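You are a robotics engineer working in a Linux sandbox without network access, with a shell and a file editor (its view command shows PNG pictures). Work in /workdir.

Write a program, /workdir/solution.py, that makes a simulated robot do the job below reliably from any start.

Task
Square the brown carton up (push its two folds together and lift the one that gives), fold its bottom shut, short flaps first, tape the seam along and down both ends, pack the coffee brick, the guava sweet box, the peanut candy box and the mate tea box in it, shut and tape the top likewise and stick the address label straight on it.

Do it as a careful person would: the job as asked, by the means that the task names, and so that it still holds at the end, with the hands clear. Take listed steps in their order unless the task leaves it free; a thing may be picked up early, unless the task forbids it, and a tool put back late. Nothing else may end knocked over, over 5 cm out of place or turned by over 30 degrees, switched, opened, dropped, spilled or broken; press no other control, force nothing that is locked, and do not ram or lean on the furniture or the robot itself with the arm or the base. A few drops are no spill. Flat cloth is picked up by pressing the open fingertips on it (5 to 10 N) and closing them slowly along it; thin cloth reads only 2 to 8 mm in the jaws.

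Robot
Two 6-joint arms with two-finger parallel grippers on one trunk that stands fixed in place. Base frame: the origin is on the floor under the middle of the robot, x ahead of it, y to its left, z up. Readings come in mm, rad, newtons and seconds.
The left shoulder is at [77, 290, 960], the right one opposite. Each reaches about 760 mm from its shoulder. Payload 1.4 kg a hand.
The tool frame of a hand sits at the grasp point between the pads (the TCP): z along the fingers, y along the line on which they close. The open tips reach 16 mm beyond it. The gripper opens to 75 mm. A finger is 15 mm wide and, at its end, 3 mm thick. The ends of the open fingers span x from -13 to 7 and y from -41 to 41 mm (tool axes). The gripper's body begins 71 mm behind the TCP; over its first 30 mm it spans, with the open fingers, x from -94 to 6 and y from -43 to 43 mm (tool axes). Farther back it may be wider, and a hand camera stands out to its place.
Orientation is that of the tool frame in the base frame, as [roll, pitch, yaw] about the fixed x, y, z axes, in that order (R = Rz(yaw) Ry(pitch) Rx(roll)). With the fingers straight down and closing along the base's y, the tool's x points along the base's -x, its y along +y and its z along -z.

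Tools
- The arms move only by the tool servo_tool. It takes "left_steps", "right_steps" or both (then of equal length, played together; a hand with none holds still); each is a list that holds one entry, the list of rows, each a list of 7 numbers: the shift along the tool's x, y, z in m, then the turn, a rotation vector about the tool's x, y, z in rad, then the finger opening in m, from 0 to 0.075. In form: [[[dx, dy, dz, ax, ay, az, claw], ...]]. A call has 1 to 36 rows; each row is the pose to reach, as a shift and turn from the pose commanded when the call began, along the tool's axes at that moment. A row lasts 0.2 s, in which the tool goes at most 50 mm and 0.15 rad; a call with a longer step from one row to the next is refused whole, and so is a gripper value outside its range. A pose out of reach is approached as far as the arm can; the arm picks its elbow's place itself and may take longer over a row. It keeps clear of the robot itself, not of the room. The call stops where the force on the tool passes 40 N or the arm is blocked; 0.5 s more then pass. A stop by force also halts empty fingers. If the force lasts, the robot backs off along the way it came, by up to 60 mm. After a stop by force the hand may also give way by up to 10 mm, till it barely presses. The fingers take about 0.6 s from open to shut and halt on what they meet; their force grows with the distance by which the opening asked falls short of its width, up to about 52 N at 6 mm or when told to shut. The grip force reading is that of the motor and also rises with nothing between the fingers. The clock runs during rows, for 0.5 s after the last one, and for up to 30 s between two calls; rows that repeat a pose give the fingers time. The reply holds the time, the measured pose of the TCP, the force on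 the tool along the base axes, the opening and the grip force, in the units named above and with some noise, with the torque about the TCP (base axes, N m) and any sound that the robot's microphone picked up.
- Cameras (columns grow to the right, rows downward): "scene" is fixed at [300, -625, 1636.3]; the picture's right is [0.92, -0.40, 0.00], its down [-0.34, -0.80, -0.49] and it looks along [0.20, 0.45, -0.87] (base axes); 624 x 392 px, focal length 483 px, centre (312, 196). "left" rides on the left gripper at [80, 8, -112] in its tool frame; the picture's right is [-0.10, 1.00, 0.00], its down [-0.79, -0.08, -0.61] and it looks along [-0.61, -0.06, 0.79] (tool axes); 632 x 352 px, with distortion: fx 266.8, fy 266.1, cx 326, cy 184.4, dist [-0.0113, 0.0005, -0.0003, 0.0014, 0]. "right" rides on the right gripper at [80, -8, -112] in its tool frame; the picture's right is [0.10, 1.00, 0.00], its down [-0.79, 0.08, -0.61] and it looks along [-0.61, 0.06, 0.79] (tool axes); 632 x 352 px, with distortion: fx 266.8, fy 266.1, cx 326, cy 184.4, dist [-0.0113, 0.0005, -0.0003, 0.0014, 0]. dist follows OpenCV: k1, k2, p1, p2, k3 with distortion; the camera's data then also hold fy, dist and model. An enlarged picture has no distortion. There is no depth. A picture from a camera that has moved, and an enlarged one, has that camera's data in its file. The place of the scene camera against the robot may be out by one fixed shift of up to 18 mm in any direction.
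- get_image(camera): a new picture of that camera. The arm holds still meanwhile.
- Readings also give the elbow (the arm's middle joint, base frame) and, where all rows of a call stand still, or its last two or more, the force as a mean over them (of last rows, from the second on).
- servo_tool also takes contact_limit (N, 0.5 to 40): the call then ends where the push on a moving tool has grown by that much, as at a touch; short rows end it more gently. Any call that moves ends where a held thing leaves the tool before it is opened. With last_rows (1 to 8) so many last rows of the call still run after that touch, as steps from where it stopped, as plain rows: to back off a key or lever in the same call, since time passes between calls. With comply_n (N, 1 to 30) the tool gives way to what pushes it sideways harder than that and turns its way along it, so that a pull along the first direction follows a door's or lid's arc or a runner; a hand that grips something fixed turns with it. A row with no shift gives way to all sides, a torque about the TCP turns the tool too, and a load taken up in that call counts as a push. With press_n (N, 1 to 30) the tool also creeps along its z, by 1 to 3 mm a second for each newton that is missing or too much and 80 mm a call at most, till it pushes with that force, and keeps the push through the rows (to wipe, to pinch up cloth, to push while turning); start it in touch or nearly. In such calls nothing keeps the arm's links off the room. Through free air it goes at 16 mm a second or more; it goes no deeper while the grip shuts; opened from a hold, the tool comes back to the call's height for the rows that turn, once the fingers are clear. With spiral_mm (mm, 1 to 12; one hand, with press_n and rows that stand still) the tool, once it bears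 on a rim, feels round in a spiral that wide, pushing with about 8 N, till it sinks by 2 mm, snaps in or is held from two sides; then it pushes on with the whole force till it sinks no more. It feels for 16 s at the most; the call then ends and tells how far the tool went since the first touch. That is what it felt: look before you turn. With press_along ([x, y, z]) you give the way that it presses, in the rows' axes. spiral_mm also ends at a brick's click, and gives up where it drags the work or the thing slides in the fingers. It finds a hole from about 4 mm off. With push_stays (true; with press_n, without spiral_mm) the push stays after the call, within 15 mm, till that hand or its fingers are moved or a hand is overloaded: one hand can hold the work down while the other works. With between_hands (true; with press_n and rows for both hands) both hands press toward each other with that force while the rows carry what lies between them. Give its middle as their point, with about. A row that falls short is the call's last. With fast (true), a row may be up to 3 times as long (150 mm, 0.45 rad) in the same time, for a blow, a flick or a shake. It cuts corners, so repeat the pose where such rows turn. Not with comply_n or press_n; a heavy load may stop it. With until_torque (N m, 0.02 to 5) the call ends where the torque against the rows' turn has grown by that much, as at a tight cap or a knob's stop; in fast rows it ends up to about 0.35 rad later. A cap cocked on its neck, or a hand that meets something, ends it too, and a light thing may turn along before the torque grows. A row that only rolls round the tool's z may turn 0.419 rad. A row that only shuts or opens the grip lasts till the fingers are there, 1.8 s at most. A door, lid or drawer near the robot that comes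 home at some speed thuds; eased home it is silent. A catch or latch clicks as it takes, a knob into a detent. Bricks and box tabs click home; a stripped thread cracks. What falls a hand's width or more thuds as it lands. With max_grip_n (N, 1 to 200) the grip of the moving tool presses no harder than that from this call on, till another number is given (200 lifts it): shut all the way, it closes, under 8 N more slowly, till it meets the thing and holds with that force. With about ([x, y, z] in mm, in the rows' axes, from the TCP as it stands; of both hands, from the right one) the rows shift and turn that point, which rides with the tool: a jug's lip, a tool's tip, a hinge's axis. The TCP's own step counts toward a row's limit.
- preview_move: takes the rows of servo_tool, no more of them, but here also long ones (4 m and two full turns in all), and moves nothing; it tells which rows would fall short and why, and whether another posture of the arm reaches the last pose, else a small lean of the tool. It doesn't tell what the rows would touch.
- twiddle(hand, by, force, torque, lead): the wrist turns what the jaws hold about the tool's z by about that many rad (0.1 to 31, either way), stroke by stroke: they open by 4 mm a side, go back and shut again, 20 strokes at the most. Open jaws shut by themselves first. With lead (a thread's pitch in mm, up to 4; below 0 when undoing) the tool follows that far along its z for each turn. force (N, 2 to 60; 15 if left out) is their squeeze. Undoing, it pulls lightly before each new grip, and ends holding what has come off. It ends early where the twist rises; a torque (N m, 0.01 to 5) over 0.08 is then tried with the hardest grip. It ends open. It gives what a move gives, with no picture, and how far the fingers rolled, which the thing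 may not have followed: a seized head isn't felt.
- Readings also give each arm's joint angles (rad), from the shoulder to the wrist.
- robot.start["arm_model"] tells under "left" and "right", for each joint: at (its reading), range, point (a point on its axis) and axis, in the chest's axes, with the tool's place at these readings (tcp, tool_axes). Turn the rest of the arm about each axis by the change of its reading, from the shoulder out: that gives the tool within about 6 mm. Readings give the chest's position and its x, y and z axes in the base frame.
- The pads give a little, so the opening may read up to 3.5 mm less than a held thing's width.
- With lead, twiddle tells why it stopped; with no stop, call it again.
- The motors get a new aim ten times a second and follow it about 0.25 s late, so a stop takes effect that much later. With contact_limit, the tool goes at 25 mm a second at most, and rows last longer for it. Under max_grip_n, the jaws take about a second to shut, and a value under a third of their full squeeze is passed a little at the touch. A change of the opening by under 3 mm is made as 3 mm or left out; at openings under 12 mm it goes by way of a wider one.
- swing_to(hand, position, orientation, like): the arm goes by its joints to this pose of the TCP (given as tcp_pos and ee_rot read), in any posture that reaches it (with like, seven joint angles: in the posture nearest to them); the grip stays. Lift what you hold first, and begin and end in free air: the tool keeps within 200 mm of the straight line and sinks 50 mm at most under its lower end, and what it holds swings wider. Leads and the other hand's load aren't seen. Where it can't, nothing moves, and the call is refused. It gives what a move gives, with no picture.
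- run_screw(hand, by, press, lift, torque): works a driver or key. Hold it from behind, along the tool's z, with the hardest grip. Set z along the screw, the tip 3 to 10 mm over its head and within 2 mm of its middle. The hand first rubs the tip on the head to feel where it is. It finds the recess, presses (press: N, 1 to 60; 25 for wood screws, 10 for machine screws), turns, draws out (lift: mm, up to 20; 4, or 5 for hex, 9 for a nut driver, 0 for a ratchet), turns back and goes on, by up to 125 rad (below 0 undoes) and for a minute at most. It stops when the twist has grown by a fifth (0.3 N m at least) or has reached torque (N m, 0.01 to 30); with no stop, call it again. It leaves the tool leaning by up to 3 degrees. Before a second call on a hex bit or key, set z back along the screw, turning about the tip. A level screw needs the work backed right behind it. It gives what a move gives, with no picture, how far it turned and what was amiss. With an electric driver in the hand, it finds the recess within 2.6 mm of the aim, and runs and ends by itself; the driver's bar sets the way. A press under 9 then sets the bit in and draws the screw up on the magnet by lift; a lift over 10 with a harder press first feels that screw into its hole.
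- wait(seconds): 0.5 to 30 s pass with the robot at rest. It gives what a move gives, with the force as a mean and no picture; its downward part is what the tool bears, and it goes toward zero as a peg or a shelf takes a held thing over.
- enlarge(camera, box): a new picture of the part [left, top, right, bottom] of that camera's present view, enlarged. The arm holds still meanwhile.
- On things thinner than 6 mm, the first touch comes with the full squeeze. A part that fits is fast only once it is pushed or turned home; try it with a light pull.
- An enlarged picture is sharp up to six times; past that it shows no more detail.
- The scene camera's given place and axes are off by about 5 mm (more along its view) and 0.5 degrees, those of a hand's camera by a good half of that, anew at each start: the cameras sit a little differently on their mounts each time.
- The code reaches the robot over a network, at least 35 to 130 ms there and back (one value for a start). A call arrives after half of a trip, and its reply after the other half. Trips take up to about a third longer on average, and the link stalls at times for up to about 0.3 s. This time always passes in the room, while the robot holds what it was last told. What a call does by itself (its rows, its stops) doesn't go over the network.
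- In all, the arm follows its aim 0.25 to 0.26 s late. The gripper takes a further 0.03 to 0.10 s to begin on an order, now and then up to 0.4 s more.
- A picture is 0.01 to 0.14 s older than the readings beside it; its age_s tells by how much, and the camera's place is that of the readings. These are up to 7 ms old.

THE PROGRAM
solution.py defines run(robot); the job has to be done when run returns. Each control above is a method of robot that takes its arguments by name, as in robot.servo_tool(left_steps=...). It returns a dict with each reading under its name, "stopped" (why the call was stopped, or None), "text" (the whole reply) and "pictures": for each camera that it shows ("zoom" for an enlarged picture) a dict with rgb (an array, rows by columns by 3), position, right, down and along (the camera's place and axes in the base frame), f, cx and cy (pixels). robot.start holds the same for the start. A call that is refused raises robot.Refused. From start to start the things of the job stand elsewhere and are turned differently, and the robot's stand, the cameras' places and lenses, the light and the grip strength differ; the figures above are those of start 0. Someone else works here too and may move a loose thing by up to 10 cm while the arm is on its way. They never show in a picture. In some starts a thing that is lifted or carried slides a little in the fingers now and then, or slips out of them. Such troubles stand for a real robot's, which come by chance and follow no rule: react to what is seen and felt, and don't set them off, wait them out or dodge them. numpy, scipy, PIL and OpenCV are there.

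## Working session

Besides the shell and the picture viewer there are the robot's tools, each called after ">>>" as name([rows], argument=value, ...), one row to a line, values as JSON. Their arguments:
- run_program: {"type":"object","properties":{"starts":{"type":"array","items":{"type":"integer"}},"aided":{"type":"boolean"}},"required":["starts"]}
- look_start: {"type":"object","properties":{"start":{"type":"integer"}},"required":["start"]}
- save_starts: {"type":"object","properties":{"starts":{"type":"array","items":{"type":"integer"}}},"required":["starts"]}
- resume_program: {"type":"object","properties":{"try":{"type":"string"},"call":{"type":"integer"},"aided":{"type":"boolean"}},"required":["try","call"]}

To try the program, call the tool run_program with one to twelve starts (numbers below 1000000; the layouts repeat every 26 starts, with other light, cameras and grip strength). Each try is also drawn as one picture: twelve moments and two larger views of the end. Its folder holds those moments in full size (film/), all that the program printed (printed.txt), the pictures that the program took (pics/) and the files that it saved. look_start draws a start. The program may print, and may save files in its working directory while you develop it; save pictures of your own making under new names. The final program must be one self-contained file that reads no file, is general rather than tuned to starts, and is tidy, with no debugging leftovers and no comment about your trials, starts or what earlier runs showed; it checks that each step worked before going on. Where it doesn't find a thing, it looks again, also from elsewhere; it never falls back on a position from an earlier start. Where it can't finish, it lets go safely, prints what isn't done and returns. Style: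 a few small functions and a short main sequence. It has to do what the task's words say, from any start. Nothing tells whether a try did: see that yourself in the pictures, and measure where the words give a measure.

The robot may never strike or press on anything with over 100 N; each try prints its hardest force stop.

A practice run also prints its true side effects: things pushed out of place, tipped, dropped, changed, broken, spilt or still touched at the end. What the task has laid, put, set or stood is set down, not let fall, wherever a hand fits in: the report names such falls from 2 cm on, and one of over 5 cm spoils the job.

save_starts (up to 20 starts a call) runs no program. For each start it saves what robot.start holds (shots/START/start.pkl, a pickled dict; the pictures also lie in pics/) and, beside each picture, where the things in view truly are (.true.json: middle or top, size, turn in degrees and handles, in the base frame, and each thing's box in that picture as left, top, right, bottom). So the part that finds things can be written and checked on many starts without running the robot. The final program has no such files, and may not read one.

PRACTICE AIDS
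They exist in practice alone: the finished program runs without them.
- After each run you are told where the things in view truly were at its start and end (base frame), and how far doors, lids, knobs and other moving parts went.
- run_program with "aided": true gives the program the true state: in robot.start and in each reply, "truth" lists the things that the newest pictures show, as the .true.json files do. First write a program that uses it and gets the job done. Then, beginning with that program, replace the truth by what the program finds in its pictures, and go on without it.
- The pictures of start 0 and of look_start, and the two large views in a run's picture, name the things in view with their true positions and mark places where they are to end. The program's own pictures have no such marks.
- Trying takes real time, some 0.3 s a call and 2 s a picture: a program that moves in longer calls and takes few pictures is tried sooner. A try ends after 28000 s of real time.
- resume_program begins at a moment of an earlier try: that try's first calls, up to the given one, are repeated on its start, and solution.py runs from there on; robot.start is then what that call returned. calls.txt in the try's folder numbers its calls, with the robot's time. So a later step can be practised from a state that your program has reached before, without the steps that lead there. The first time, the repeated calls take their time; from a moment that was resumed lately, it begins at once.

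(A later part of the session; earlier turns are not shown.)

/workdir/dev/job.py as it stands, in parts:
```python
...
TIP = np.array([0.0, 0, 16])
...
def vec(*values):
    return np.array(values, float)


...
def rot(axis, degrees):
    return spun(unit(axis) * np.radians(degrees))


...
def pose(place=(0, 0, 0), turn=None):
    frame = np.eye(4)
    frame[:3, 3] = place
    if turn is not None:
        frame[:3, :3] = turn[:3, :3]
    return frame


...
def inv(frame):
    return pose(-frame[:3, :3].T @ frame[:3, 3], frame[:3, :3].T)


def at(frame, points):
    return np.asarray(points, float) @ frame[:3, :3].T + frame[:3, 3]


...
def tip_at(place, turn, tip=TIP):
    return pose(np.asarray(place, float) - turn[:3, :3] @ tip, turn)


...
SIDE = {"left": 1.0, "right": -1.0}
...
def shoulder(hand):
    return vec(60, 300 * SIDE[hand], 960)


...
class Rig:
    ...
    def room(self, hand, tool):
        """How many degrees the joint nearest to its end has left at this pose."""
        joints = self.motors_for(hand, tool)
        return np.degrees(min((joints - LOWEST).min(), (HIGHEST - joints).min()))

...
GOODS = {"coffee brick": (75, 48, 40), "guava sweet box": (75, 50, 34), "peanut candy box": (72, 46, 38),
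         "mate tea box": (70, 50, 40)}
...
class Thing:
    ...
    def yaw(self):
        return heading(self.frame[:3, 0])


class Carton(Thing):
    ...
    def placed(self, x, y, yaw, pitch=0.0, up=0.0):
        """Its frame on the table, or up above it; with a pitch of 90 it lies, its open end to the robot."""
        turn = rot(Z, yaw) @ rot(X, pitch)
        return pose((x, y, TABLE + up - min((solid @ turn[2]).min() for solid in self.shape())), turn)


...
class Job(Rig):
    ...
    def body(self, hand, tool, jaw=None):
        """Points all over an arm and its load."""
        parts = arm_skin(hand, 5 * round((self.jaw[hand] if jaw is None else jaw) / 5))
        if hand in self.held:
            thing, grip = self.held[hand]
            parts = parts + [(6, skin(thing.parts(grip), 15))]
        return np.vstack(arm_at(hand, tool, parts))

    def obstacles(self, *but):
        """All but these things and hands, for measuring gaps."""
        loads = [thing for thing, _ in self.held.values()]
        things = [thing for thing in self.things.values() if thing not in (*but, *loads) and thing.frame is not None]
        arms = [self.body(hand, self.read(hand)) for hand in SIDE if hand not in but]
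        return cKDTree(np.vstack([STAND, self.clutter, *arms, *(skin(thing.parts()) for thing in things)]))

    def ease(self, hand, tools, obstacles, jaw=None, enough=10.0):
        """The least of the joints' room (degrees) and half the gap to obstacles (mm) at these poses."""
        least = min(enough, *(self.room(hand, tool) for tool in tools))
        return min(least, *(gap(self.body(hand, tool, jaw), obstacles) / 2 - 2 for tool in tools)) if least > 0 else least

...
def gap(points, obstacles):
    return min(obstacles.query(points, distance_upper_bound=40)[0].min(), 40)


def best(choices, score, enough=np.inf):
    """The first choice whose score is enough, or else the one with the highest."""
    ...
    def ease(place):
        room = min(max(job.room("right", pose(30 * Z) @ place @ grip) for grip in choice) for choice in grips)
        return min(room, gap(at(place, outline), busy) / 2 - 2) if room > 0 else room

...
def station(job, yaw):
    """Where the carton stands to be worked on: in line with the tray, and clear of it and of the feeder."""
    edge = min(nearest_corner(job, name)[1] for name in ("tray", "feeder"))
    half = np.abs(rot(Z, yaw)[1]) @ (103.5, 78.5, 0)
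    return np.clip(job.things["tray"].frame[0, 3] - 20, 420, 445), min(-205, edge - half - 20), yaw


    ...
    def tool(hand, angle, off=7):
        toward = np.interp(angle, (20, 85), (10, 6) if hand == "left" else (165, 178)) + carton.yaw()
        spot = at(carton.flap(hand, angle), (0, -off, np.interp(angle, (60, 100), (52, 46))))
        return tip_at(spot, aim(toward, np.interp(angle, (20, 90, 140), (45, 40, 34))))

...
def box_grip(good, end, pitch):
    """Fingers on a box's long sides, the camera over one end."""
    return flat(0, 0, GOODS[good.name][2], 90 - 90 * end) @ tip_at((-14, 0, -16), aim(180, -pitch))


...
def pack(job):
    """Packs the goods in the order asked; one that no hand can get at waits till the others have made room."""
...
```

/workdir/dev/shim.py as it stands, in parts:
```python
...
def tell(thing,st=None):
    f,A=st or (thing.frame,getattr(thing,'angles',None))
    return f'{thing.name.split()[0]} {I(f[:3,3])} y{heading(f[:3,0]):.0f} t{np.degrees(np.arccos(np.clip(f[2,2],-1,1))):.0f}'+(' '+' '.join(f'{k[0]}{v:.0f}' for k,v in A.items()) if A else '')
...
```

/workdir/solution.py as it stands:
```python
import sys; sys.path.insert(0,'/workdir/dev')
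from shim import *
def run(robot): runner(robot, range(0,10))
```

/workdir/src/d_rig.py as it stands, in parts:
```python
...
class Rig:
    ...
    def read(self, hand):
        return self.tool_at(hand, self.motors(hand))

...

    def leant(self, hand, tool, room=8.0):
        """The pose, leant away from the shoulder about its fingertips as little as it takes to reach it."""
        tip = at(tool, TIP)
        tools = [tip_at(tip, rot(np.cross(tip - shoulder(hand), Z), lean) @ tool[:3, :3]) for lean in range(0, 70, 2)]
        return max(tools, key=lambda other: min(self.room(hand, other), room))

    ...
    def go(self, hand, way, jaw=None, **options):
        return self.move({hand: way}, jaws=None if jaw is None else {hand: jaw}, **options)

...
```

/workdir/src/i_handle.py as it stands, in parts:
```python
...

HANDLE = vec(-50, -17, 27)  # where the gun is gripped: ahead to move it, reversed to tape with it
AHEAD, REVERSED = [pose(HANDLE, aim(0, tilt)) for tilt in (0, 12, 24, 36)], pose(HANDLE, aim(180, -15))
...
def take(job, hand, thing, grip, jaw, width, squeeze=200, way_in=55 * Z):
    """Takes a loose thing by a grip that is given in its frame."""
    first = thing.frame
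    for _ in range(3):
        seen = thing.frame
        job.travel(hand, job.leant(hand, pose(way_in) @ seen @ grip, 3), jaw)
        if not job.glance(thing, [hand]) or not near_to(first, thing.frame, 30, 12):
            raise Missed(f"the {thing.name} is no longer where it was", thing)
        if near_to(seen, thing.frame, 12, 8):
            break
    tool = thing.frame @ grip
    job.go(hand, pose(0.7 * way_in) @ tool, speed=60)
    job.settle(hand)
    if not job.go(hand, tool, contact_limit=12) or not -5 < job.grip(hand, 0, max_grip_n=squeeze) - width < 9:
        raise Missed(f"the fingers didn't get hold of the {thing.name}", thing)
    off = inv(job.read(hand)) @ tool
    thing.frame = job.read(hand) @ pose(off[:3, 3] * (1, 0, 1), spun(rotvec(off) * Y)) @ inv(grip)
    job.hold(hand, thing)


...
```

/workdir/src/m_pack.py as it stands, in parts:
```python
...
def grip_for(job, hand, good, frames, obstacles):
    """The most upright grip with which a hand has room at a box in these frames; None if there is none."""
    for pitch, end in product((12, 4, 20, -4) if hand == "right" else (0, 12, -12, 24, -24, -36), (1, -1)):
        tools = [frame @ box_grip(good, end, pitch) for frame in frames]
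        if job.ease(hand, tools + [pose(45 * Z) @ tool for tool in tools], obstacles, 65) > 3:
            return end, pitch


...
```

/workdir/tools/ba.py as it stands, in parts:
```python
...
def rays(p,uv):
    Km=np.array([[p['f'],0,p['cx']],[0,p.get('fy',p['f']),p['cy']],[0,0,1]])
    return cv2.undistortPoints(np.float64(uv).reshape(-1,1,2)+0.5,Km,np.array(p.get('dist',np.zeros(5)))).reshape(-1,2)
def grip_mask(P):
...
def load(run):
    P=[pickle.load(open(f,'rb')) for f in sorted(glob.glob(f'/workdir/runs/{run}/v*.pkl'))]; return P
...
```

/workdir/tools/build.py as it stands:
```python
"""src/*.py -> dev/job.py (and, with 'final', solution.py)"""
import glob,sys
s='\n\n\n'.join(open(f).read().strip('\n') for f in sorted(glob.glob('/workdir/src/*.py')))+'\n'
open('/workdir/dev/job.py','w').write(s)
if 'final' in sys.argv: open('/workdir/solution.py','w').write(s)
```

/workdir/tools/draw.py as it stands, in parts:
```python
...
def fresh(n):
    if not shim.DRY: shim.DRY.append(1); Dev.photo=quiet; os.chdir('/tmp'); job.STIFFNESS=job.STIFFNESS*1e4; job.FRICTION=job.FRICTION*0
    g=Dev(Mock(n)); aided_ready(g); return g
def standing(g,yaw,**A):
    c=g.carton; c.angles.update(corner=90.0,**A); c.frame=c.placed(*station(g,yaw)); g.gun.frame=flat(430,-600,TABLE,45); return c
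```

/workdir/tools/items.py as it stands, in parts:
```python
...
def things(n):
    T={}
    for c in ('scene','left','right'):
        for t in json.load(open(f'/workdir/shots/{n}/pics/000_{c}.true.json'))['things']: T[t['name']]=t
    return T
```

```bash
cd /workdir; cat tools/dry.py; cat tools/draw.py | head -50; python3 - <<'E'
import json,glob
for s in (3,14,5,8,22,23):
    T={}
    for f in glob.glob(f'shots/{s}/pics/*.true.json'):
        d=json.load(open(f))
        for t in (d if isinstance(d,list) else d.get('things',[])): T[t['name']]=t
    print(s,[(k.split()[0],[round(x) for x in t['centre'][:2]],round(t['yaw'])) for k,t in T.items() if 'centre' in t and 'yaw' in t])
E
```

```text
"""Dry run of the job on a robot that does just what it is told: dry.py STEPS(e.g. 0-9) START..."""
import sys,os,pickle,json
sys.path.insert(0,'/workdir/dev')
import shim
from shim import *
class Refused(Exception): pass
def layout(n):
    T={}
    for c in ('scene','left','right'):
        for t in json.load(open(f'/workdir/shots/{n%26}/pics/000_{c}.true.json'))['things']: T[t['name']]=t
    p=f'/workdir/cal/layout{n%26}.pkl'
    if os.path.exists(p): return {('brown carton '+k if 'wall' in k or 'flap' in k else k):t for k,t in pickle.load(open(p,'rb')).items()}
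    mk=lambda name,c,yaw,h:T.setdefault(name,dict(name=name,centre=[c[0],c[1],740+h/2],yaw=yaw,tilt=0,size=[0,0,h]))
    L=T['address label']; mk('label feeder',vec(*L['centre'])+rot(Z,L['yaw']+90)@X*33,L['yaw'],75)
    mk('pantry tray',np.mean([T[k]['centre'] for k in GOODS],0),T['coffee brick']['yaw']-2,12)
    c=mk('brown carton',{5:(410,-250),7:(372,-215)}.get(n%26,(0,0)),{5:-90,7:-103}.get(n%26),4); R=vec(*c['centre'])+rot(Z,c['yaw'])@X*250
    mk('red tape gun',(L['centre'][0]-90,min(R[1],-330)-120) if n%26!=18 else (480,-600),0,58)
    return T
class Mock:
    Refused=Refused
    def __init__(s,n):
        s.start=pickle.load(open(f'/workdir/shots/{n%26}/start.pkl','rb')); s.start['truth']=[dict(t,name=k) for k,t in layout(n).items()]; s.t=0
        s.cmd={h:pose(s.start[h+'_tcp_pos'],Rotation.from_euler('xyz',s.start[h+'_ee_rot']).as_matrix()) for h in SIDE}; s.w={h:75 for h in SIDE}
    def reply(s):
        r=dict(stopped=None,text='',time_s=s.t,pictures={},heard='rip, '*9)
        for h in SIDE: r.update({h+'_tcp_pos':s.cmd[h][:3,3],h+'_ee_rot':Rotation.from_matrix(s.cmd[h][:3,:3]).as_euler('xyz'),h+'_wrist_force':[0,0,0],h+'_grip_width':s.w[h]})
        return r
    def servo_tool(s,**a):
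        for h in SIDE:
            if h+'_steps' in a:
                rows=np.array(a[h+'_steps'][0]); assert len(rows)<=36
                P=[np.eye(4)]+[pose(r[:3]*1000,spun(r[3:6])) for r in rows]
                for p,q in zip(P,P[1:]): d=inv(p)@q; assert norm(d[:3,3])<=50 and norm(rotvec(d))<=.15,'step'
                assert 0<=rows[:,6].min() and rows[:,6].max()<=.075
                s.cmd[h]=s.cmd[h]@P[-1]
                if rows[-1][6]>0 or s.w[h]>50.5 or not G[0].held.get(h): s.w[h]=rows[-1][6]*1000
                if 'max_grip_n' in a:
                    f=sys._getframe()
                    while f and f.f_code.co_name not in('take','pinch'): f=f.f_back
                    s.w[h]=f.f_locals.get('width',3) if f else 0
        s.t+=len(rows)*.2+.6
        return s.reply()
    def wait(s,seconds): s.t+=seconds; return s.reply()
def quiet(s,*a,**k): s.mem['pics']=s.mem.get('pics',0)+1
if __name__=='__main__':
    shim.DRY.append(1); job.print=lambda *a:log('PRINT',*a); Dev.photo=quiet; job.FRICTION=job.FRICTION*0; job.STIFFNESS=job.STIFFNESS*(1e4 if os.environ.get('SOFT') is None else 1)
    a,b=map(int,sys.argv[1].split('-'))
    for n in sys.argv[2:]:
        d=f'/tmp/dry{n}'; os.makedirs(d,exist_ok=True); os.chdir(d); open('log.txt','w').close()
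        def end(g): log('pics',g.mem.get('pics'))
        runner(Mock(int(n)),range(a,b+1),main=end)
        L=open('log.txt').read().split('\n'); out={}
        for l in L:
            if l.startswith('!!'):
                w=l.split(); key=(w[1],w[2].split(':')[0].split('>')[-1]+'T'*('(travel)' in l)); txt=re.sub(r' row.*|\(travel\)','',' '.join(w[3:])).strip()
                v=min(map(int,re.findall(r'-?\d+',txt)[:1 if w[1]=='reach' else None])); key+=(re.sub(r'-?\d+ ?','',txt),)
                if key not in out or v<out[key][0]: out[key]=(v,f"{key[1]}:{w[2].split(':')[-1]} {txt}".replace('left ','L ').replace('right ','R ').replace('joint ','j'))
            elif re.match(r'PRINT|real|pics|\w*\.?\w*(Error|Trouble|Missed)',l): out[l]=(0,l[:90])
        print('==',n,' | '.join(v[1] for v in out.values()),flush=True)
"""draw(g, tools) -> top and rear view of arms and things"""
import sys; sys.path.insert(0,'/workdir/tools'); sys.path.insert(0,'/workdir/dev')
from dry import *
def draw(g,tools=None,jaws={},text='',k=0.55):
    top=np.full((int(700*k),int(1200*k),3),255,np.uint8); rear=np.full((int(420*k),int(1200*k),3),255,np.uint8)
    def put(part,col):
        p=np.vstack(part)
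        for im,uv in ((top,np.c_[450-p[:,1],750-p[:,0]]),(rear,np.c_[450-p[:,1],1150-p[:,2]])):
            cv2.polylines(im,[cv2.convexHull((uv*k).astype(np.int32))],True,col,1,cv2.LINE_AA)
    put(block((-100,135),(-450,450),(700,885)),(200,200,200))
    for t in g.things.values():
        for p in t.parts(): put(p,(150,90,0) if t is g.carton else (0,140,0))
    for h in SIDE:
        T=(tools or {}).get(h,g.goal[h])
        for p in arm_at(h,T,arm_solids(h,jaws.get(h,g.jaw[h]))): put(p,(0,0,220) if h=='left' else (220,0,0))
    cv2.putText(top,text,(4,14),0,0.45,(0,0,0))
    return np.vstack([top,rear])
def sheet(ims,cols=2,out='/workdir/view/m.png'):
    while len(ims)%cols: ims.append(ims[0]*0)
    Image.fromarray(np.vstack([np.hstack(ims[i:i+cols]) for i in range(0,len(ims),cols)])).save(out)
def fresh(n):
    if not shim.DRY: shim.DRY.append(1); Dev.photo=quiet; os.chdir('/tmp'); job.STIFFNESS=job.STIFFNESS*1e4; job.FRICTION=job.FRICTION*0
    g=Dev(Mock(n)); aided_ready(g); return g
def standing(g,yaw,**A):
    c=g.carton; c.angles.update(corner=90.0,**A); c.frame=c.placed(*station(g,yaw)); g.gun.frame=flat(430,-600,TABLE,45); return c
3 [('brown', [510, -150], -90), ('coffee', [400, 189], -79), ('guava', [417, 90], -84), ('peanut', [485, 203], -82), ('mate', [502, 105], -78), ('address', [622, 100], -90), ('pantry', [451, 147], -81), ('label', [655, 100], -90)]
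14 [('brown', [510, -250], -90), ('coffee', [422, 60], -88), ('guava', [422, -40], -93), ('peanut', [508, 60], -91), ('mate', [508, -40], -87), ('address', [622, 0], -90), ('pantry', [465, 10], -90)]
5 [('coffee', [322, 60], -88), ('guava', [322, -40], -93), ('peanut', [408, 60], -91), ('mate', [408, -40], -87), ('address', [522, 0], -90)]
8 [('brown', [368, -245], -102), ('coffee', [416, 25], 174), ('guava', [317, 38], 169), ('peanut', [405, -60], 171), ('mate', [305, -47], 175), ('address', [526, -43], -83), ('red', [451, -576], -6)]
22 [('brown', [535, -241], -89), ('coffee', [412, -51], 12), ('guava', [511, -34], 7), ('peanut', [397, 34], 9), ('mate', [496, 51], 13), ('address', [615, -17], -93), ('pantry', [454, 0], 10)]
23 [('brown', [523, -213], -80), ('coffee', [405, 68], -85), ('guava', [411, -32], -90), ('peanut', [491, 73], -88), ('mate', [497, -27], -84), ('address', [625, 72], -100), ('pantry', [451, 21], -87)]
```

```bash
cd /workdir; cat > /tmp/t1.py <<'E'
import sys; sys.path.insert(0,'/workdir/tools')
from draw import *
for n in map(int,sys.argv[1:]):
    g=fresh(n); c=standing(g,-80); c.other_end=90; c.frame=c.placed(*station(g,-80))
    print('==',n,tell(c))
    for name in GOODS:
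        good=g.things[name]; O=g.obstacles(*SIDE,good,g.things['tray']); out=[]
        for hand in SIDE:
            for lean in (0,6):
                R=[]
                for pitch,end,s in product(range(-48,49,12),(1,-1),(1,-1)):
                    T=good.frame@box_grip(good,end,pitch); T=tip_at(at(T,TIP),T[:3,:3]@rot(X,s*lean)); TT=[T,pose(40*Z)@T]
                    r=min(g.room(hand,t) for t in TT); d=min(gap(g.body(hand,t,65),O) for t in TT) if r>-5 else 0
                    R.append((round(min(r,d/2-2,6)-abs(pitch)/100,1),pitch,end,round(r),round(d)))
                out.append(f'{hand[0]}{lean} {max(R)}')
        print(name[:6],I(good.frame[:2,3]),*out); del g.things[name]
E
python3 tools/build.py; python3 /tmp/t1.py 3 14 23 22 | sed 's/np.float64//g'; grep -n "def station" -A14 src/*.py | cut -d- -f3-
```

```text
== 3 carton (431,-205,794) y-80 t0 n0 r0 f0 l0 c90
coffee (400,189) l0 (6.0, 0, 1, 7, 24) l6 (6.0, 0, 1, 8, 20) r0 ((4.8), -36, 1, 5, 21) r6 (5.6, -36, 1, 27, 25)
guava  (417,90) l0 (6.0, 0, -1, 30, 21) l6 (6.0, 0, -1, 38, 24) r0 (5.8, -24, 1, 33, 19) r6 (5.9, -12, 1, 20, 21)
peanut (485,203) l0 (6.0, 0, 1, 13, 37) l6 (6.0, 0, 1, 14, 34) r0 ((-6.9), 0, 1, -7, 0) r6 ((-6.9), 0, 1, -7, 0)
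mate t (502,105) l0 ((5.8), -12, -1, 28, 16) l6 (6.0, 0, -1, 22, 19) r0 ((2.7), 36, -1, 7, 10) r6 ((5.3), -48, 1, 31, 16)
== 14 carton (445,-226,794) y-80 t0 n0 r0 f0 l0 c90
coffee (422,60) l0 (6.0, 0, -1, 25, 21) l6 (6.0, 0, -1, 34, 24) r0 (5.9, -12, 1, 17, 23) r6 (5.9, -12, 1, 31, 26)
guava  (422,-40) l0 (5.6, -36, -1, 58, 16) l6 (5.6, -36, -1, 63, 21) r0 ((2.2), 12, 1, 2, 15) r6 (5.9, 12, 1, 14, 19)
peanut (508,60) l0 (5.9, 12, 1, 10, 30) l6 (6.0, 0, 1, 7, 25) r0 ((4.1), -36, 1, 23, 13) r6 (5.8, -24, 1, 9, 23)
mate t (508,-40) l0 ((4.8), -36, -1, 32, 14) l6 (5.6, -36, -1, 45, 22) r0 ((-1.4), -12, -1, 1, 1) r6 ((2.0), -24, 1, 8, 8)
== 23 carton (431,-219,794) y-80 t0 n0 r0 f0 l0 c90
coffee (405,68) l0 (6.0, 0, -1, 28, 21) l6 (6.0, 0, -1, 36, 24) r0 (5.9, -12, 1, 22, 23) r6 (5.9, -12, 1, 33, 26)
guava  (411,-32) l0 ((5.6), -36, -1, 59, 16) l6 (5.6, -36, -1, 65, 20) r0 ((5.5), 12, 1, 6, 15) r6 (5.9, 12, 1, 16, 19)
peanut (491,73) l0 (6.0, 0, -1, 9, 22) l6 (6.0, 0, -1, 23, 23) r0 (5.6, -36, 1, 26, 24) r6 (5.8, -24, 1, 15, 24)
mate t (497,-27) l0 (5.6, -36, -1, 44, 29) l6 (5.6, -36, -1, 54, 31) r0 ((1.3), -12, 1, 13, 7) r6 (5.8, -24, 1, 10, 18)
== 22 carton (434,-237,794) y-80 t0 n0 r0 f0 l0 c90
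coffee (412,-51) l0 (5.9, -12, -1, 23, 19) l6 (6.0, 0, -1, 18, 18) r0 (6.0, 0, -1, 21, 22) r6 (6.0, 0, -1, 26, 23)
guava  (511,-34) l0 (5.6, -36, -1, 39, 16) l6 ((5.2), -36, -1, 25, 15) r0 (5.8, -24, -1, 43, 18) r6 (5.8, -24, -1, 49, 19)
peanut (397,34) l0 (6.0, 0, -1, 25, 23) l6 (6.0, 0, -1, 33, 22) r0 ((5.9), 0, -1, 6, 23) r6 (6.0, 0, -1, 17, 24)
mate t (496,51) l0 (5.8, -24, -1, 44, 27) l6 (5.9, -12, -1, 33, 18) r0 (5.8, -24, -1, 17, 24) r6 (5.8, -24, -1, 27, 22)
src/k_flaps.py:6:def station(job, yaw):
    """Where the carton stands to be worked on: in line with the tray, and clear of it and of the feeder."""
    edge = min(nearest_corner(job, name)[1] for name in ("tray", "feeder"))
    half = np.abs(rot(Z, yaw)[1]) @ (103.5, 78.5, 0)
    return np.clip(job.things["tray"].frame[0, 3] - 20, 420, 445), min(-205, edge - half - 20), yaw


def edge_grip(along, slant, turn, out=62):
    """A pinch on a flap, in its frame; with no slant the fingers point at the hinge."""
    z = rot(Y, -slant) @ -Z
    return pose((along, -BOARD / 2, out), axes(z, np.cross(turn * Y, z)))


def pinch(job, hand, way, jaw=32):
    job.travel(hand, way[0], jaw)
```

```bash
cd /workdir; cat > /tmp/t2.py <<'E'
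import sys; sys.path.insert(0,'/workdir/tools')
from draw import *
import job as J
ob,op=J.bring_near,J.put_in
def b(g,good):
    t=time.time(); f=I(good.frame[:2,3]); r=ob(g,good); out.append(f'{good.name[:3]}{f}->{I(good.frame[:3,3])}y{good.yaw():.0f} {time.time()-t:.0f}s' if r else good.name[:3]+' NO'); return r
def p(g,good,how,slot): out.append(f'{good.name[:3].upper()}{how}'); return op(g,good,how,slot)
J.bring_near,J.put_in=b,p
for n in map(int,sys.argv[1:]):
    g=fresh(n); c=standing(g,-80); c.other_end=90; c.frame=c.placed(*station(g,-80)); out=[]
    try: pack(g)
    except Trouble as e: out.append('FAIL')
    print(n,*out[:12],flush=True)
E
python3 /tmp/t2.py 3 & python3 /tmp/t2.py 14; wait
```

```text
14 cof NO GUA(1, 4) cof(422,60)->(420,-40,748)y-90 1s COF(1, 4) pea(508,60)->(420,-40,748)y-90 2s PEA(1, 4) mat(508,-40)->(420,-40,748)y-90 2s MAT(1, 4)
3 cof(400,189)->(420,-20,744)y-45 1s COF(1, 12) gua(417,90)->(420,-20,744)y-45 2s GUA(1, 12) pea(485,203)->(420,-20,744)y-45 2s PEA(1, 12) mat(502,105)->(420,-20,744)y-45 2s MAT(1, 12)
```

```bash
cd /workdir; python3 - <<'E'
import re
def sub(f,a,b):
    s=open(f).read(); assert s.count(a)==1,(f,a,s.count(a)); open(f,'w').write(s.replace(a,b))
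sub('src/d_rig.py','def leant(self, hand, tool, room=8.0):','def leant(self, hand, tool, room=8.0, most=68):')
sub('src/d_rig.py','for lean in range(0, 70, 2)]','for lean in range(0, most + 1, 2)]')
sub('src/i_handle.py','''    tool = thing.frame @ grip
    job.go(hand, pose(0.7 * way_in) @ tool, speed=60)''','''    tool = job.leant(hand, thing.frame @ grip, 4, ASKEW)
    job.go(hand, job.leant(hand, pose(0.7 * way_in) @ tool, 3), speed=60)''')
sub('src/i_handle.py','off = inv(job.read(hand)) @ tool\n','off = inv(job.read(hand)) @ thing.frame @ grip\n')
sub('src/i_handle.py','HANDLE = vec(','ASKEW = 8  # degrees by which a grip may lean and still hold\nHANDLE = vec(')
sub('src/m_pack.py','''    for pitch, end in product((12, 4, 20, -4) if hand == "right" else (0, 12, -12, 24, -24, -36), (1, -1)):
        tools = [frame @ box_grip(good, end, pitch) for frame in frames]
        if job.ease(hand, tools + [pose(45 * Z) @ tool for tool in tools], obstacles, 65) > 3:''','''    pitches = (12, 4, 20, -4) if hand == "right" else (0, 12, -12, 24, -24, -36)
    for lean, pitch, end in product((0, ASKEW), pitches, (1, -1)):
        tools = [job.leant(hand, frame @ box_grip(good, end, pitch), 4, lean) for frame in frames]
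        if job.ease(hand, tools + [job.leant(hand, pose(45 * Z) @ tool, 4) for tool in tools], obstacles, 65) > 3:''')
s=open('src/d_rig.py').read()
s=s.replace('''        tools = [tip_at(tip, rot(np.cross(tip - shoulder(hand), Z), lean) @ tool[:3, :3]) for lean in range(0, most + 1, 2)]
        return max(tools, key=lambda other: min(self.room(hand, other), room))''','''        tools = (tip_at(tip, rot(np.cross(tip - shoulder(hand), Z), lean) @ tool[:3, :3]) for lean in range(0, most + 1, 2))
        return best(tools, lambda other: self.room(hand, other), room)''')
open('src/d_rig.py','w').write(s)
E
cat > tools/sub.py <<'E'
def sub(f,a,b):
    f='/workdir/'+f; s=open(f).read(); assert s.count(a)==1,(f,a[:60],s.count(a)); open(f,'w').write(s.replace(a,b))
E
python3 tools/build.py; cp /tmp/t2.py tools/drypack.py; (python3 tools/drypack.py 0 1 2 3 4 5 6 7 8 9 10 11 12 > /tmp/o1 & python3 tools/drypack.py 13 14 15 16 17 18 19 20 21 22 23 24 25 > /tmp/o2; wait); cat /tmp/o1 /tmp/o2 | sed -E 's/\([0-9,-]+\)->/>/g; s/,7[0-9]+\)/)/g; s/ [0-9]s//g; s/, /,/g'
```

```text
Still running in the background as job /tmp/bash_jobs.1000/60828f6e30b6 (pid 2556).
```

```bash
cd /workdir; cat /tmp/o1 /tmp/o2 | sed -E 's/\([0-9,-]+\)->/>/g; s/,7[0-9]+\)/)/g; s/ [0-9]s//g; s/, /,/g'; cat src/j_square.py
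```

```text
0 cof NO gua NO PEA(-1,-4) cof>(400,60)y90 COF(-1,-4) gua>(400,60)y90 GUA(-1,-4) mat>(420,-40)y90 MAT(-1,20)
1 cof>(380,-40)y-90 COF(1,12) GUA(1,-4) pea>(380,-40)y-90 PEA(1,12) mat>(380,-40)y-90 MAT(1,12)
2 cof NO GUA(1,-4) cof>(360,80)y90 COF(-1,-4) pea>(360,60)y90 PEA(-1,4) MAT(1,-4)
3 cof>(420,-40)y-90 COF(1,20) GUA(1,-4) pea>(420,-40)y-90 PEA(1,20) MAT(-1,12)
4 cof>(400,-40)y-90 COF(1,20) GUA(1,-4) pea>(400,-20)y180 PEA(1,4) mat>(400,-20)y-0 MAT(-1,4)
5 COF(1,4) GUA(1,12) PEA(1,4) MAT(1,12)
6 COF(-1,4) GUA(-1,-4) PEA(-1,12) MAT(-1,4)
7 cof NO GUA(-1,12) cof>(320,100)y180 COF(-1,12) pea>(320,100)y180 PEA(-1,12) MAT(1,12)
8 cof>(320,140)y135 COF(1,12) GUA(1,12) pea>(400,-60)y180 PEA(1,-4) MAT(1,12)
9 COF(-1,12) gua>(460,40)y90 GUA(-1,-4) PEA(-1,12) MAT(-1,4)
10 cof NO GUA(1,4) cof>(320,60)y90 COF(-1,4) pea>(320,60)y90 PEA(-1,4) MAT(1,-4)
11 COF(-1,12) gua NO PEA(-1,12) gua>(322,-21)y0 GUA(-1,12) MAT(-1,-4)
12 cof>(420,100)y-0 cof>(420,100)y-0 cof>(420,100)y-0 cof>(420,100)y-0 cof>(420,100)y-0 cof>(420,100)y-0 cof>(420,100)y-0 cof>(420,100)y-0 cof>(420,100)y-0 cof>(420,100)y-0 cof>(420,100)y-0 cof>(420,100)y-0
13 cof NO GUA(1,-4) cof>(360,80)y90 COF(-1,-4) pea>(360,80)y90 PEA(-1,-4) MAT(1,-4)
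14 COF(1,4) GUA(1,12) pea>(420,-40)y-90 PEA(1,12) mat>(420,-40)y-90 MAT(1,12)
15 cof NO GUA(1,-4) cof>(360,80)y90 COF(-1,-4) pea>(360,-40)y-90 PEA(1,12) MAT(1,-4)
# ---------------------------------------------------------------- squaring the carton up

LOWER_TIP, UPPER_TIP = vec(0, -4.5, 16), vec(0, 8, 16)  # of the right hand, opened by 9 mm, at the fold


def ground(carton, frame=None):
    """The frame on the table under the middle of the lying carton's lowest wall, x to the right."""
    frame = carton.frame if frame is None else frame
    return flat(*(frame @ carton.hinge("near") @ pose(-50.5 * Z))[:2, 3], TABLE, heading(frame[:3, 0]))


def at_left_fold(base, x=-103, z=0):
    return base @ tip_at((x, -28, z), aim(0, 27, -90))


def at_right_fold(base, angle, out=0, up=0):
    """The right hand with its upper fingertip on the fold that rises."""
    spot = vec(100 + out, -28, 4 + up) + rot(Y, -max(angle, 2)) @ (150 * X)
    return base @ tip_at(spot, aim(160, np.interp(angle, (15, 60), (37, 25)), 90), UPPER_TIP)


def nearest_corner(job, name):
    """The least x and y of a thing."""
    return np.min([part.min((0, 1)) for part in job.things[name].parts()], 0)[:2]


def place_to_square(job):
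    """Where the flat carton lies in reach of both hands, with room for the left one beside the tray."""
    (front, edge), (x, y) = nearest_corner(job, "tray"), job.carton.frame[:2, 3]
    left_fold = min(edge - 64, nearest_corner(job, "feeder")[1] - 25, max(y + 175, -120))
    x = max(min(x, 460 if left_fold > -140 else 430, nearest_corner(job, "label")[0] - 80), front + 50, 390)
    return job.carton.placed(x, left_fold - 175, -90, 90)


def gun_aside(job, busy, grips):
    """The place nearest to the gun's own that is clear of busy points, and where it can be taken by these grips."""
    busy, outline = cKDTree(np.vstack([job.clutter, *busy])), skin(job.gun.shape(), 15)

    def ease(place):
        room = min(max(job.room("right", pose(30 * Z) @ place @ grip) for grip in choice) for choice in grips)
        return min(room, gap(at(place, outline), busy) / 2 - 2) if room > 0 else room

    x = job.gun_home[0, 3]
    places = [flat(x + dx, y, TABLE, yaw) for dx, y, yaw in product(range(-80, 21, 20), range(-510, -720, -15), (45, 30, 60, 15, 0, -15))]
    return best([job.gun.frame] + sorted(places, key=lambda place: abs(heading(place[:3, 0]) - 45) * 5 + apart(place, job.gun_home)[0]), ease, 7)


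def drag(job, place):
    """Presses the carton flat with open fingertips, and draws it toward a place; to and fro if it has to turn."""
    carton, obstacles = job.carton, job.obstacles(*SIDE, job.carton)
    seen, high = carton.frame, 2 * (carton.frame[2, 3] - TABLE)
    start = ground(carton) @ pose((75, 0, 6), rot(X, 90))
    end = blend(start, place, min(1, 60 / max(apart(start, place)[1], 1)))
    grips = [tip_at((x, 5, z), rot(X, -90) @ aim(toward)) for x, z in ((0, 0), (0, 50), (60, 50), (-60, 50)) for toward in range(0, 360, 45)]
    hand, grip = best(list(product(("right", "left"), grips)),
                      lambda how: job.ease(how[0], [start @ how[1], end @ how[1]], obstacles, 75, 14), 14)
    job.travel(hand, job.raised(hand, start @ grip, high + 30), 75)
    if not job.glance(carton, [hand]) or apart(seen, carton.frame)[0] > 15:
        raise Missed("the carton is no longer where it was", carton)
    job.go(hand, [pose(8 * Z) @ start @ grip, loaded(hand, start @ grip, -6 * Z)], speed=50)
    grip = inv(start) @ job.read(hand)
    distance, angle = apart(start, end)
    strokes = int(max(0, angle - distance / 5) / 6 + 0.6)
    way = [start] + [pose(20 * (-1) ** k * X) @ blend(start, end, k / (strokes + 1)) for k in range(1, strokes + 1)] + [end]
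    job.go(hand, [loaded(hand, frame @ grip, 3 * unit((b @ grip - a @ grip)[:3, 3]) - 5 * Z)
                  for a, b in zip(way, way[1:]) for frame in (a, b)], speed=70, spin=25)
    lag = (at(end @ grip, TIP) - at(job.read(hand), TIP)) * (1, 1, 0)
    job.go(hand, pose(lag) @ job.goal[hand], speed=40)
    job.go(hand, [job.read(hand), job.raised(hand, job.read(hand), high + 30)], speed=70)
    carton.frame = end @ inv(start) @ seen


def meet_folds(job, base, angle):
    """Brings the fingertips to the folds. A flat carton's hinge is felt from the table. Gives the shifted base."""
    job.travel("left", at_left_fold(base, -115, 25), 0)
    job.travel("right", at_right_fold(base, angle, 20, 18), 9)
    for hand in SIDE:
        job.settle(hand)
    sink = -3 if angle < 8 else 0
    for x, out in ((-114, 16), (-94, 0)):
        job.move({"left": at_left_fold(base, x), "right": at_right_fold(base, angle, out, sink)}, speed=30)
    along, left = base[:3, 0], job.read("left")
    job.move({"left": loaded("left", left, 10 * along - 4 * Z),
              "right": loaded("right", pose(-sink * Z) @ job.read("right"), -10 * along, UPPER_TIP)}, speed=30)
    off = (at(job.read("right"), UPPER_TIP) - at(at_right_fold(base, angle), UPPER_TIP)) @ along
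    return pose(off * along) @ base, left


def open_up(job):
    """Pushes the folds together and lifts the right one, then folds on past square, as the creases spring back."""
    carton = job.carton
    first = carton.angles["corner"]
    base, left = meet_folds(job, ground(carton), first)
    along = base[:3, 0]

    def push_to(angle, force):
        tool = at_right_fold(base, angle)
        return loaded("right", tool, base[:3, :3] @ force, UPPER_TIP)

    for angle in [angle for angle in (6, 10, 15, 25, 40, 55, 70, 80, 90) if angle > first]:
        force, way = min(24, 200 / angle + 4), unit(200 * X + rot(Y, -angle) @ (150 * X))
        job.move({"left": loaded("left", left, force * along - 4 * Z),
                  "right": push_to(angle, -force * way - np.interp(angle, (40, 70), (0, 3)) * Z)}, speed=50)
        if angle > 20 and norm(at(job.read("right"), UPPER_TIP) - at(at_right_fold(base, angle), UPPER_TIP)) > 22:
            raise Missed("the fold didn't give")
    clear = min(nearest_corner(job, name)[1] for name in ("tray", "feeder")) - 95
    aside = pose(max(0, base[1, 3] + 100 - clear) * along)
    base, left = aside @ base, job.raised("left", aside @ left, 3)
    job.move({"left": loaded("left", left, 5 * along), "right": push_to(90, vec(-3, 0, -3))}, speed=40)
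    job.go("right", push_to(90, vec(-2.5, 0, -13)), speed=40)
    job.go("left", [job.raised("left", pose(-12 * along) @ left, 60), job.raised("left", pose(-40 * along) @ left, 110)])
    carton.angles["corner"] = 138
    carton.frame = base @ carton.placed(75 * np.cos(np.radians(138)), 0, 0, 90, -TABLE)
    job.park("left")
    job.go("right", [push_to(angle, rot(Y, -angle) @ X * np.interp(angle, (95, 120), (-13, -6.5)) - 2.5 * X)
                     for angle in (100, 110, 120, 130, 137, 143)], speed=50, hold=2)
    job.go("right", [push_to(angle, rot(Y, -angle) @ (-4 * X)) for angle in range(140, 95, -10)], speed=70)
    job.shift("right", 40 * Z + 30 * along, speed=60)
    carton.angles["corner"] = 85
    carton.frame = base @ carton.placed(6, 0, 0, 90, -TABLE)


def folds_in_reach(job):
    base, obstacles = ground(job.carton), job.obstacles(*SIDE, job.carton)
    return min(job.ease("left", [at_left_fold(base, -115, z) for z in (0, 25)], obstacles, 0),
               job.ease("right", [at_right_fold(base, *how) for how in ((0, 20), (45, 0), (90, 0))], obstacles, 10)) > 4


def square_up(job):
    carton, place = job.carton, place_to_square(job)
    base = ground(carton, place)

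    def act():
        if near_to(ground(carton), base, 12, 5) or near_to(ground(carton), base, 25, 9) and folds_in_reach(job):
            open_up(job)
        else:
            drag(job, place)

    hand = [job.body("right", at_right_fold(base, 0, out, -3), 10) for out in (0, 18)]
    move_gun(job, gun_aside(job, hand + [skin(carton.parts(frame)) for frame in (place, carton.frame)], [AHEAD]))
    persist(job, carton, lambda: carton.angles["corner"] > 76, act, tries=10)
```

```bash
cd /workdir; kill -- -$(cat /tmp/bash_jobs.1000/60828f6e30b6/pid); cat src/k_flaps.py
```

```text
# ---------------------------------------------------------------- standing the carton up, and folding its flaps

FOLD_YAW, TAPE_YAW = -88, -48


def station(job, yaw):
    """Where the carton stands to be worked on: in line with the tray, and clear of it and of the feeder."""
    edge = min(nearest_corner(job, name)[1] for name in ("tray", "feeder"))
    half = np.abs(rot(Z, yaw)[1]) @ (103.5, 78.5, 0)
    return np.clip(job.things["tray"].frame[0, 3] - 20, 420, 445), min(-205, edge - half - 20), yaw


def edge_grip(along, slant, turn, out=62):
    """A pinch on a flap, in its frame; with no slant the fingers point at the hinge."""
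    z = rot(Y, -slant) @ -Z
    return pose((along, -BOARD / 2, out), axes(z, np.cross(turn * Y, z)))


def pinch(job, hand, way, jaw=32):
    job.travel(hand, way[0], jaw)
    job.settle(hand)
    job.go(hand, way[1:], speed=60)
    if not 1.2 < job.grip(hand, 0, max_grip_n=200) < 8:
        raise Missed("the fingers didn't get hold of a flap")


def rest_angle(most):
    """Where a flap comes to rest that has been folded so far."""
    return 0.575 * most - 6.9


def stands(carton):
    return carton.frame[2, 2] > 0.9


def stand_up(job):
    """Lifts the lying carton by its uppermost flap, and sets it down with its open end up."""
    carton, obstacles, end = job.carton, job.obstacles(*SIDE, job.carton), vec(*station(job, FOLD_YAW))
    start, flap = vec(*carton.frame[:2, 3], carton.yaw()), carton.flap("far")
    frames = [carton.placed(*(end + pitch / 80 * (start - end)), pitch, 14) for pitch in (76, 60, 40, 20, 0)]

    def way(how):
        along, slant, dip = how
        tool = flap @ edge_grip(along, slant, -1)
        first = pose(tool[:3, 3], rot(carton.frame[:3, 0], -dip) @ tool[:3, :3])
        return [pose(flap[:3, :3] @ (20, -12, 45)) @ first, first] + [frame @ inv(carton.frame) @ tool for frame in frames]

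    tools = way(best(list(product((40, 20, 60), (-60, -50, -70), (12, 18))), lambda how: job.ease("left", way(how), obstacles, 30), 8))
    job.park("right")
    pinch(job, "left", tools[:2])
    job.hold("left", carton)
    job.go("left", tools[2:], speed=100, spin=30)
    job.shift("left", -15 * Z, speed=40)
    job.let_go("left")
    job.grip("left", 25)
    job.go("left", job.raised("left", job.goal["left"], 50), speed=70)
    carton.frame = carton.placed(*end)


def crease(job, wall):
    """Folds a short flap halfway by a pinch. So creased, it keeps the walls square."""
    carton, obstacles = job.carton, job.obstacles(*SIDE, job.carton)
    others = cKDTree(skin([part for part in carton.parts()[0:3] + carton.parts()[6:9]], 6))
    first = carton.angles[wall]

    def way(how, angles=(0, 0.5, 1)):
        return [carton.flap(wall, first + share * (52 - first)) @ edge_grip(*how[1:]) for share in angles]

    def ease(how):
        least = job.ease(how[0], way(how), obstacles, 5)
        return min(least, gap(job.body(how[0], way(how)[-1], 5), others) * 1.5) if least > 3 else least

    how = best(list(product(("right", "left"), (-25, 25, -10, 10), (15, -15, 30, -30), (1, -1))), ease, 10)
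    hand, tools = how[0], way(how, np.linspace(0, 1, 6))
    job.park(other(hand))
    pinch(job, hand, [job.raised(hand, tools[0], 48), tools[0]])
    job.go(hand, tools[1:] + tools[4:1:-1], speed=60, spin=30)
    job.grip(hand, 20)
    job.go(hand, job.raised(hand, tools[2] @ pose(-15 * Z), 40), speed=80)
    carton.angles[wall] = rest_angle(52)


def other(hand):
    return "left" if hand == "right" else "right"


def fold_short_flaps(job, most):
    """Pushes both short flaps in at once, so that the light carton stays in its place."""
    carton = job.carton

    def tool(hand, angle, off=7):
        toward = np.interp(angle, (20, 85), (10, 6) if hand == "left" else (165, 178)) + carton.yaw()
        spot = at(carton.flap(hand, angle), (0, -off, np.interp(angle, (60, 100), (52, 46))))
        return tip_at(spot, aim(toward, np.interp(angle, (20, 90, 140), (45, 40, 34))))

    first = min(carton.angles[hand] for hand in SIDE)
    for hand in ("right", "left"):
        job.travel(hand, job.raised(hand, tool(hand, first, 26), 50), 0)
    job.move({hand: tool(hand, first, 22) for hand in SIDE})
    job.move({hand: [tool(hand, angle) for angle in np.linspace(first + 5, most, 12)] for hand in SIDE}, speed=60, hold=1)
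    job.move({hand: [tool(hand, angle) for angle in np.linspace(most, 70, 5)] + [job.raised(hand, tool(hand, 70), 75)] for hand in SIDE}, speed=80)
    carton.angles.update(left=rest_angle(most - 8), right=rest_angle(most - 8))


def by_its_end(carton, wall, angle, out=0):
    """The left hand's pinch on the left end of a long flap."""
    k = 1 if wall == "far" else -1
    return carton.flap(wall, angle) @ edge_grip(k * (86 + out), -k * 75, -k, 56 + out / 4)


def fold_long_flap(job, wall, then_to=None):
    """Rolls a long flap in by its end, while the right hand keeps the short ones down till it covers them."""
    carton = job.carton
    first = carton.angles[wall]
    palm = carton.frame @ tip_at((-44, -18 if wall == "far" else 18, 49), aim(180, 45, 180), (-5, 0, 16))
    obstacles = job.obstacles(*SIDE, carton)
    most = best(range(96, 71, -3), lambda angle: job.ease("left", [by_its_end(carton, wall, angle)], obstacles, 5), 1.5)
    pinch(job, "left", [by_its_end(carton, wall, first, 45), by_its_end(carton, wall, first)], 36)
    if min(carton.angles["left"], carton.angles["right"]) < 80:
        job.travel("right", pose(95 * Z) @ palm, 0)
        job.go("right", palm, speed=60)
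        job.go("left", [by_its_end(carton, wall, angle) for angle in np.linspace(first, 40, 5)], spin=30)
        job.go("right", [pose(100 * Z) @ palm, job.raised("right", pose(140 * carton.frame[:3, 0]) @ palm, 70)], speed=90)
        first = 40
    job.go("left", [by_its_end(carton, wall, angle) for angle in (*np.linspace(first, most, 7), *np.linspace(most, 42, 4))], spin=30)
    carton.angles.update({wall: 40, "left": 87, "right": 87})
    if then_to is not None:
        slide(job, wall, 42, then_to)
    job.grip("left", 25)
    job.go("left", by_its_end(carton, wall, 42, 45))


def slide(job, wall, angle, place):
    """Slides the carton to a place by the flap that the left hand holds."""
    carton = job.carton
    grip, start = inv(carton.frame) @ by_its_end(carton, wall, angle), carton.frame
    job.go("left", [blend(start, place, share) @ grip for share in (0.25, 0.5, 0.75, 1)], speed=60, spin=25)
    carton.frame = place


def reposition(job, yaw):
    """Sees to it that the standing carton is at its station."""
    carton, place = job.carton, job.carton.placed(*station(job, yaw))

    def act():
        angle = carton.angles["near"]
        pinch(job, "left", [by_its_end(carton, "near", angle, 45), by_its_end(carton, "near", angle)], 36)
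        slide(job, "near", angle, place)
        job.grip("left", 25)
        job.go("left", by_its_end(carton, "near", angle, 45))

    persist(job, carton, lambda: near_to(carton.frame, place, 18, 7), act)


def set_upright(job):
    persist(job, job.carton, lambda: stands(job.carton), lambda: stand_up(job))


def fold_flaps(job):
    """Folds the short flaps, then the long ones, which stay ajar till they are held for the tape."""
    carton, angles, empty = job.carton, job.carton.angles, job.carton.other_end < 45
    for wall in ("right", "left") if empty else ():
        persist(job, carton, lambda: angles[wall] > 13, lambda: crease(job, wall))
    reposition(job, FOLD_YAW)
    persist(job, carton, lambda: min(angles["left"], angles["right"]) > 52, lambda: fold_short_flaps(job, 142 if empty else 130))
    reposition(job, FOLD_YAW)
    persist(job, carton, lambda: angles["far"] > 29, lambda: fold_long_flap(job, "far"))
    place = carton.placed(*station(job, TAPE_YAW))
    persist(job, carton, lambda: angles["near"] > 29, lambda: fold_long_flap(job, "near", place))
    reposition(job, TAPE_YAW)


def end_pushes(axis, pitch, push=0.0, off=0.0, share=1.0):
    """Both hands at the carton's end walls: the left turns it with open fingertips, the right is the pivot."""
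    hows = {"left": (27 + pitch, 10, 0), "right": vec(60, 68, 205) + share * vec(-15, -23, -25)}
    tools = {}
    for hand, (swung, slant, roll) in hows.items():
        s = SIDE[hand]
        turn = rot(X, swung) @ rot(Y, s * slant) @ axes(s * X, -Z) @ rot(Z, roll)
        tools[hand] = loaded(hand, axis @ tip_at(-s * (103.5 + off) * X, turn), s * push * axis[:3, 0])
    return tools


def together(rows):
    return {hand: [row[hand] for row in rows] for hand in SIDE}


def tip_over(job):
    """Lays the carton on its side, its taped end away from the robot."""
    carton, (x, y, yaw) = job.carton, station(job, FOLD_YAW + 3)

    def axis(frame):
        return flat(*at(frame, (0, -33, 1.5)), heading(frame[:3, 0]))

    def on_the_way(pitch, up):
        return axis(carton.placed(x, y, yaw, pitch, up))

    start = axis(carton.frame)
    for hand, tool in end_pushes(start, 0, off=24, share=0).items():
        job.travel(hand, tool @ pose(-10 * Z), 54 if hand == "left" else 0)
    job.move(end_pushes(start, 0, off=18, share=0))
    job.move(end_pushes(start, 0, 13, share=0), speed=30)
    job.move(together([end_pushes(blend(start, on_the_way(0, 0), share), 0, 13, share=share) for share in (0.25, 0.5, 0.75, 1)]), speed=80, spin=30)
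    job.move(together([end_pushes(on_the_way(pitch, 16), pitch, 13) for pitch in range(0, -91, -10)]), speed=70, spin=30)
    job.move(together([end_pushes(on_the_way(-90, -2), -90, 13), end_pushes(on_the_way(-90, 0), -90, off=25)]), speed=40)
    job.move(end_pushes(on_the_way(-90, 60), -90, off=30))
    carton.angles.update(dict.fromkeys(WALLS, 0.0), corner=90.0)
    carton.other_end = 90.0
    carton.frame = carton.placed(x, y, yaw, 90)


def turn_over(job):
    persist(job, job.carton, lambda: job.carton.other_end > 45, lambda: tip_over(job))
    set_upright(job)
```

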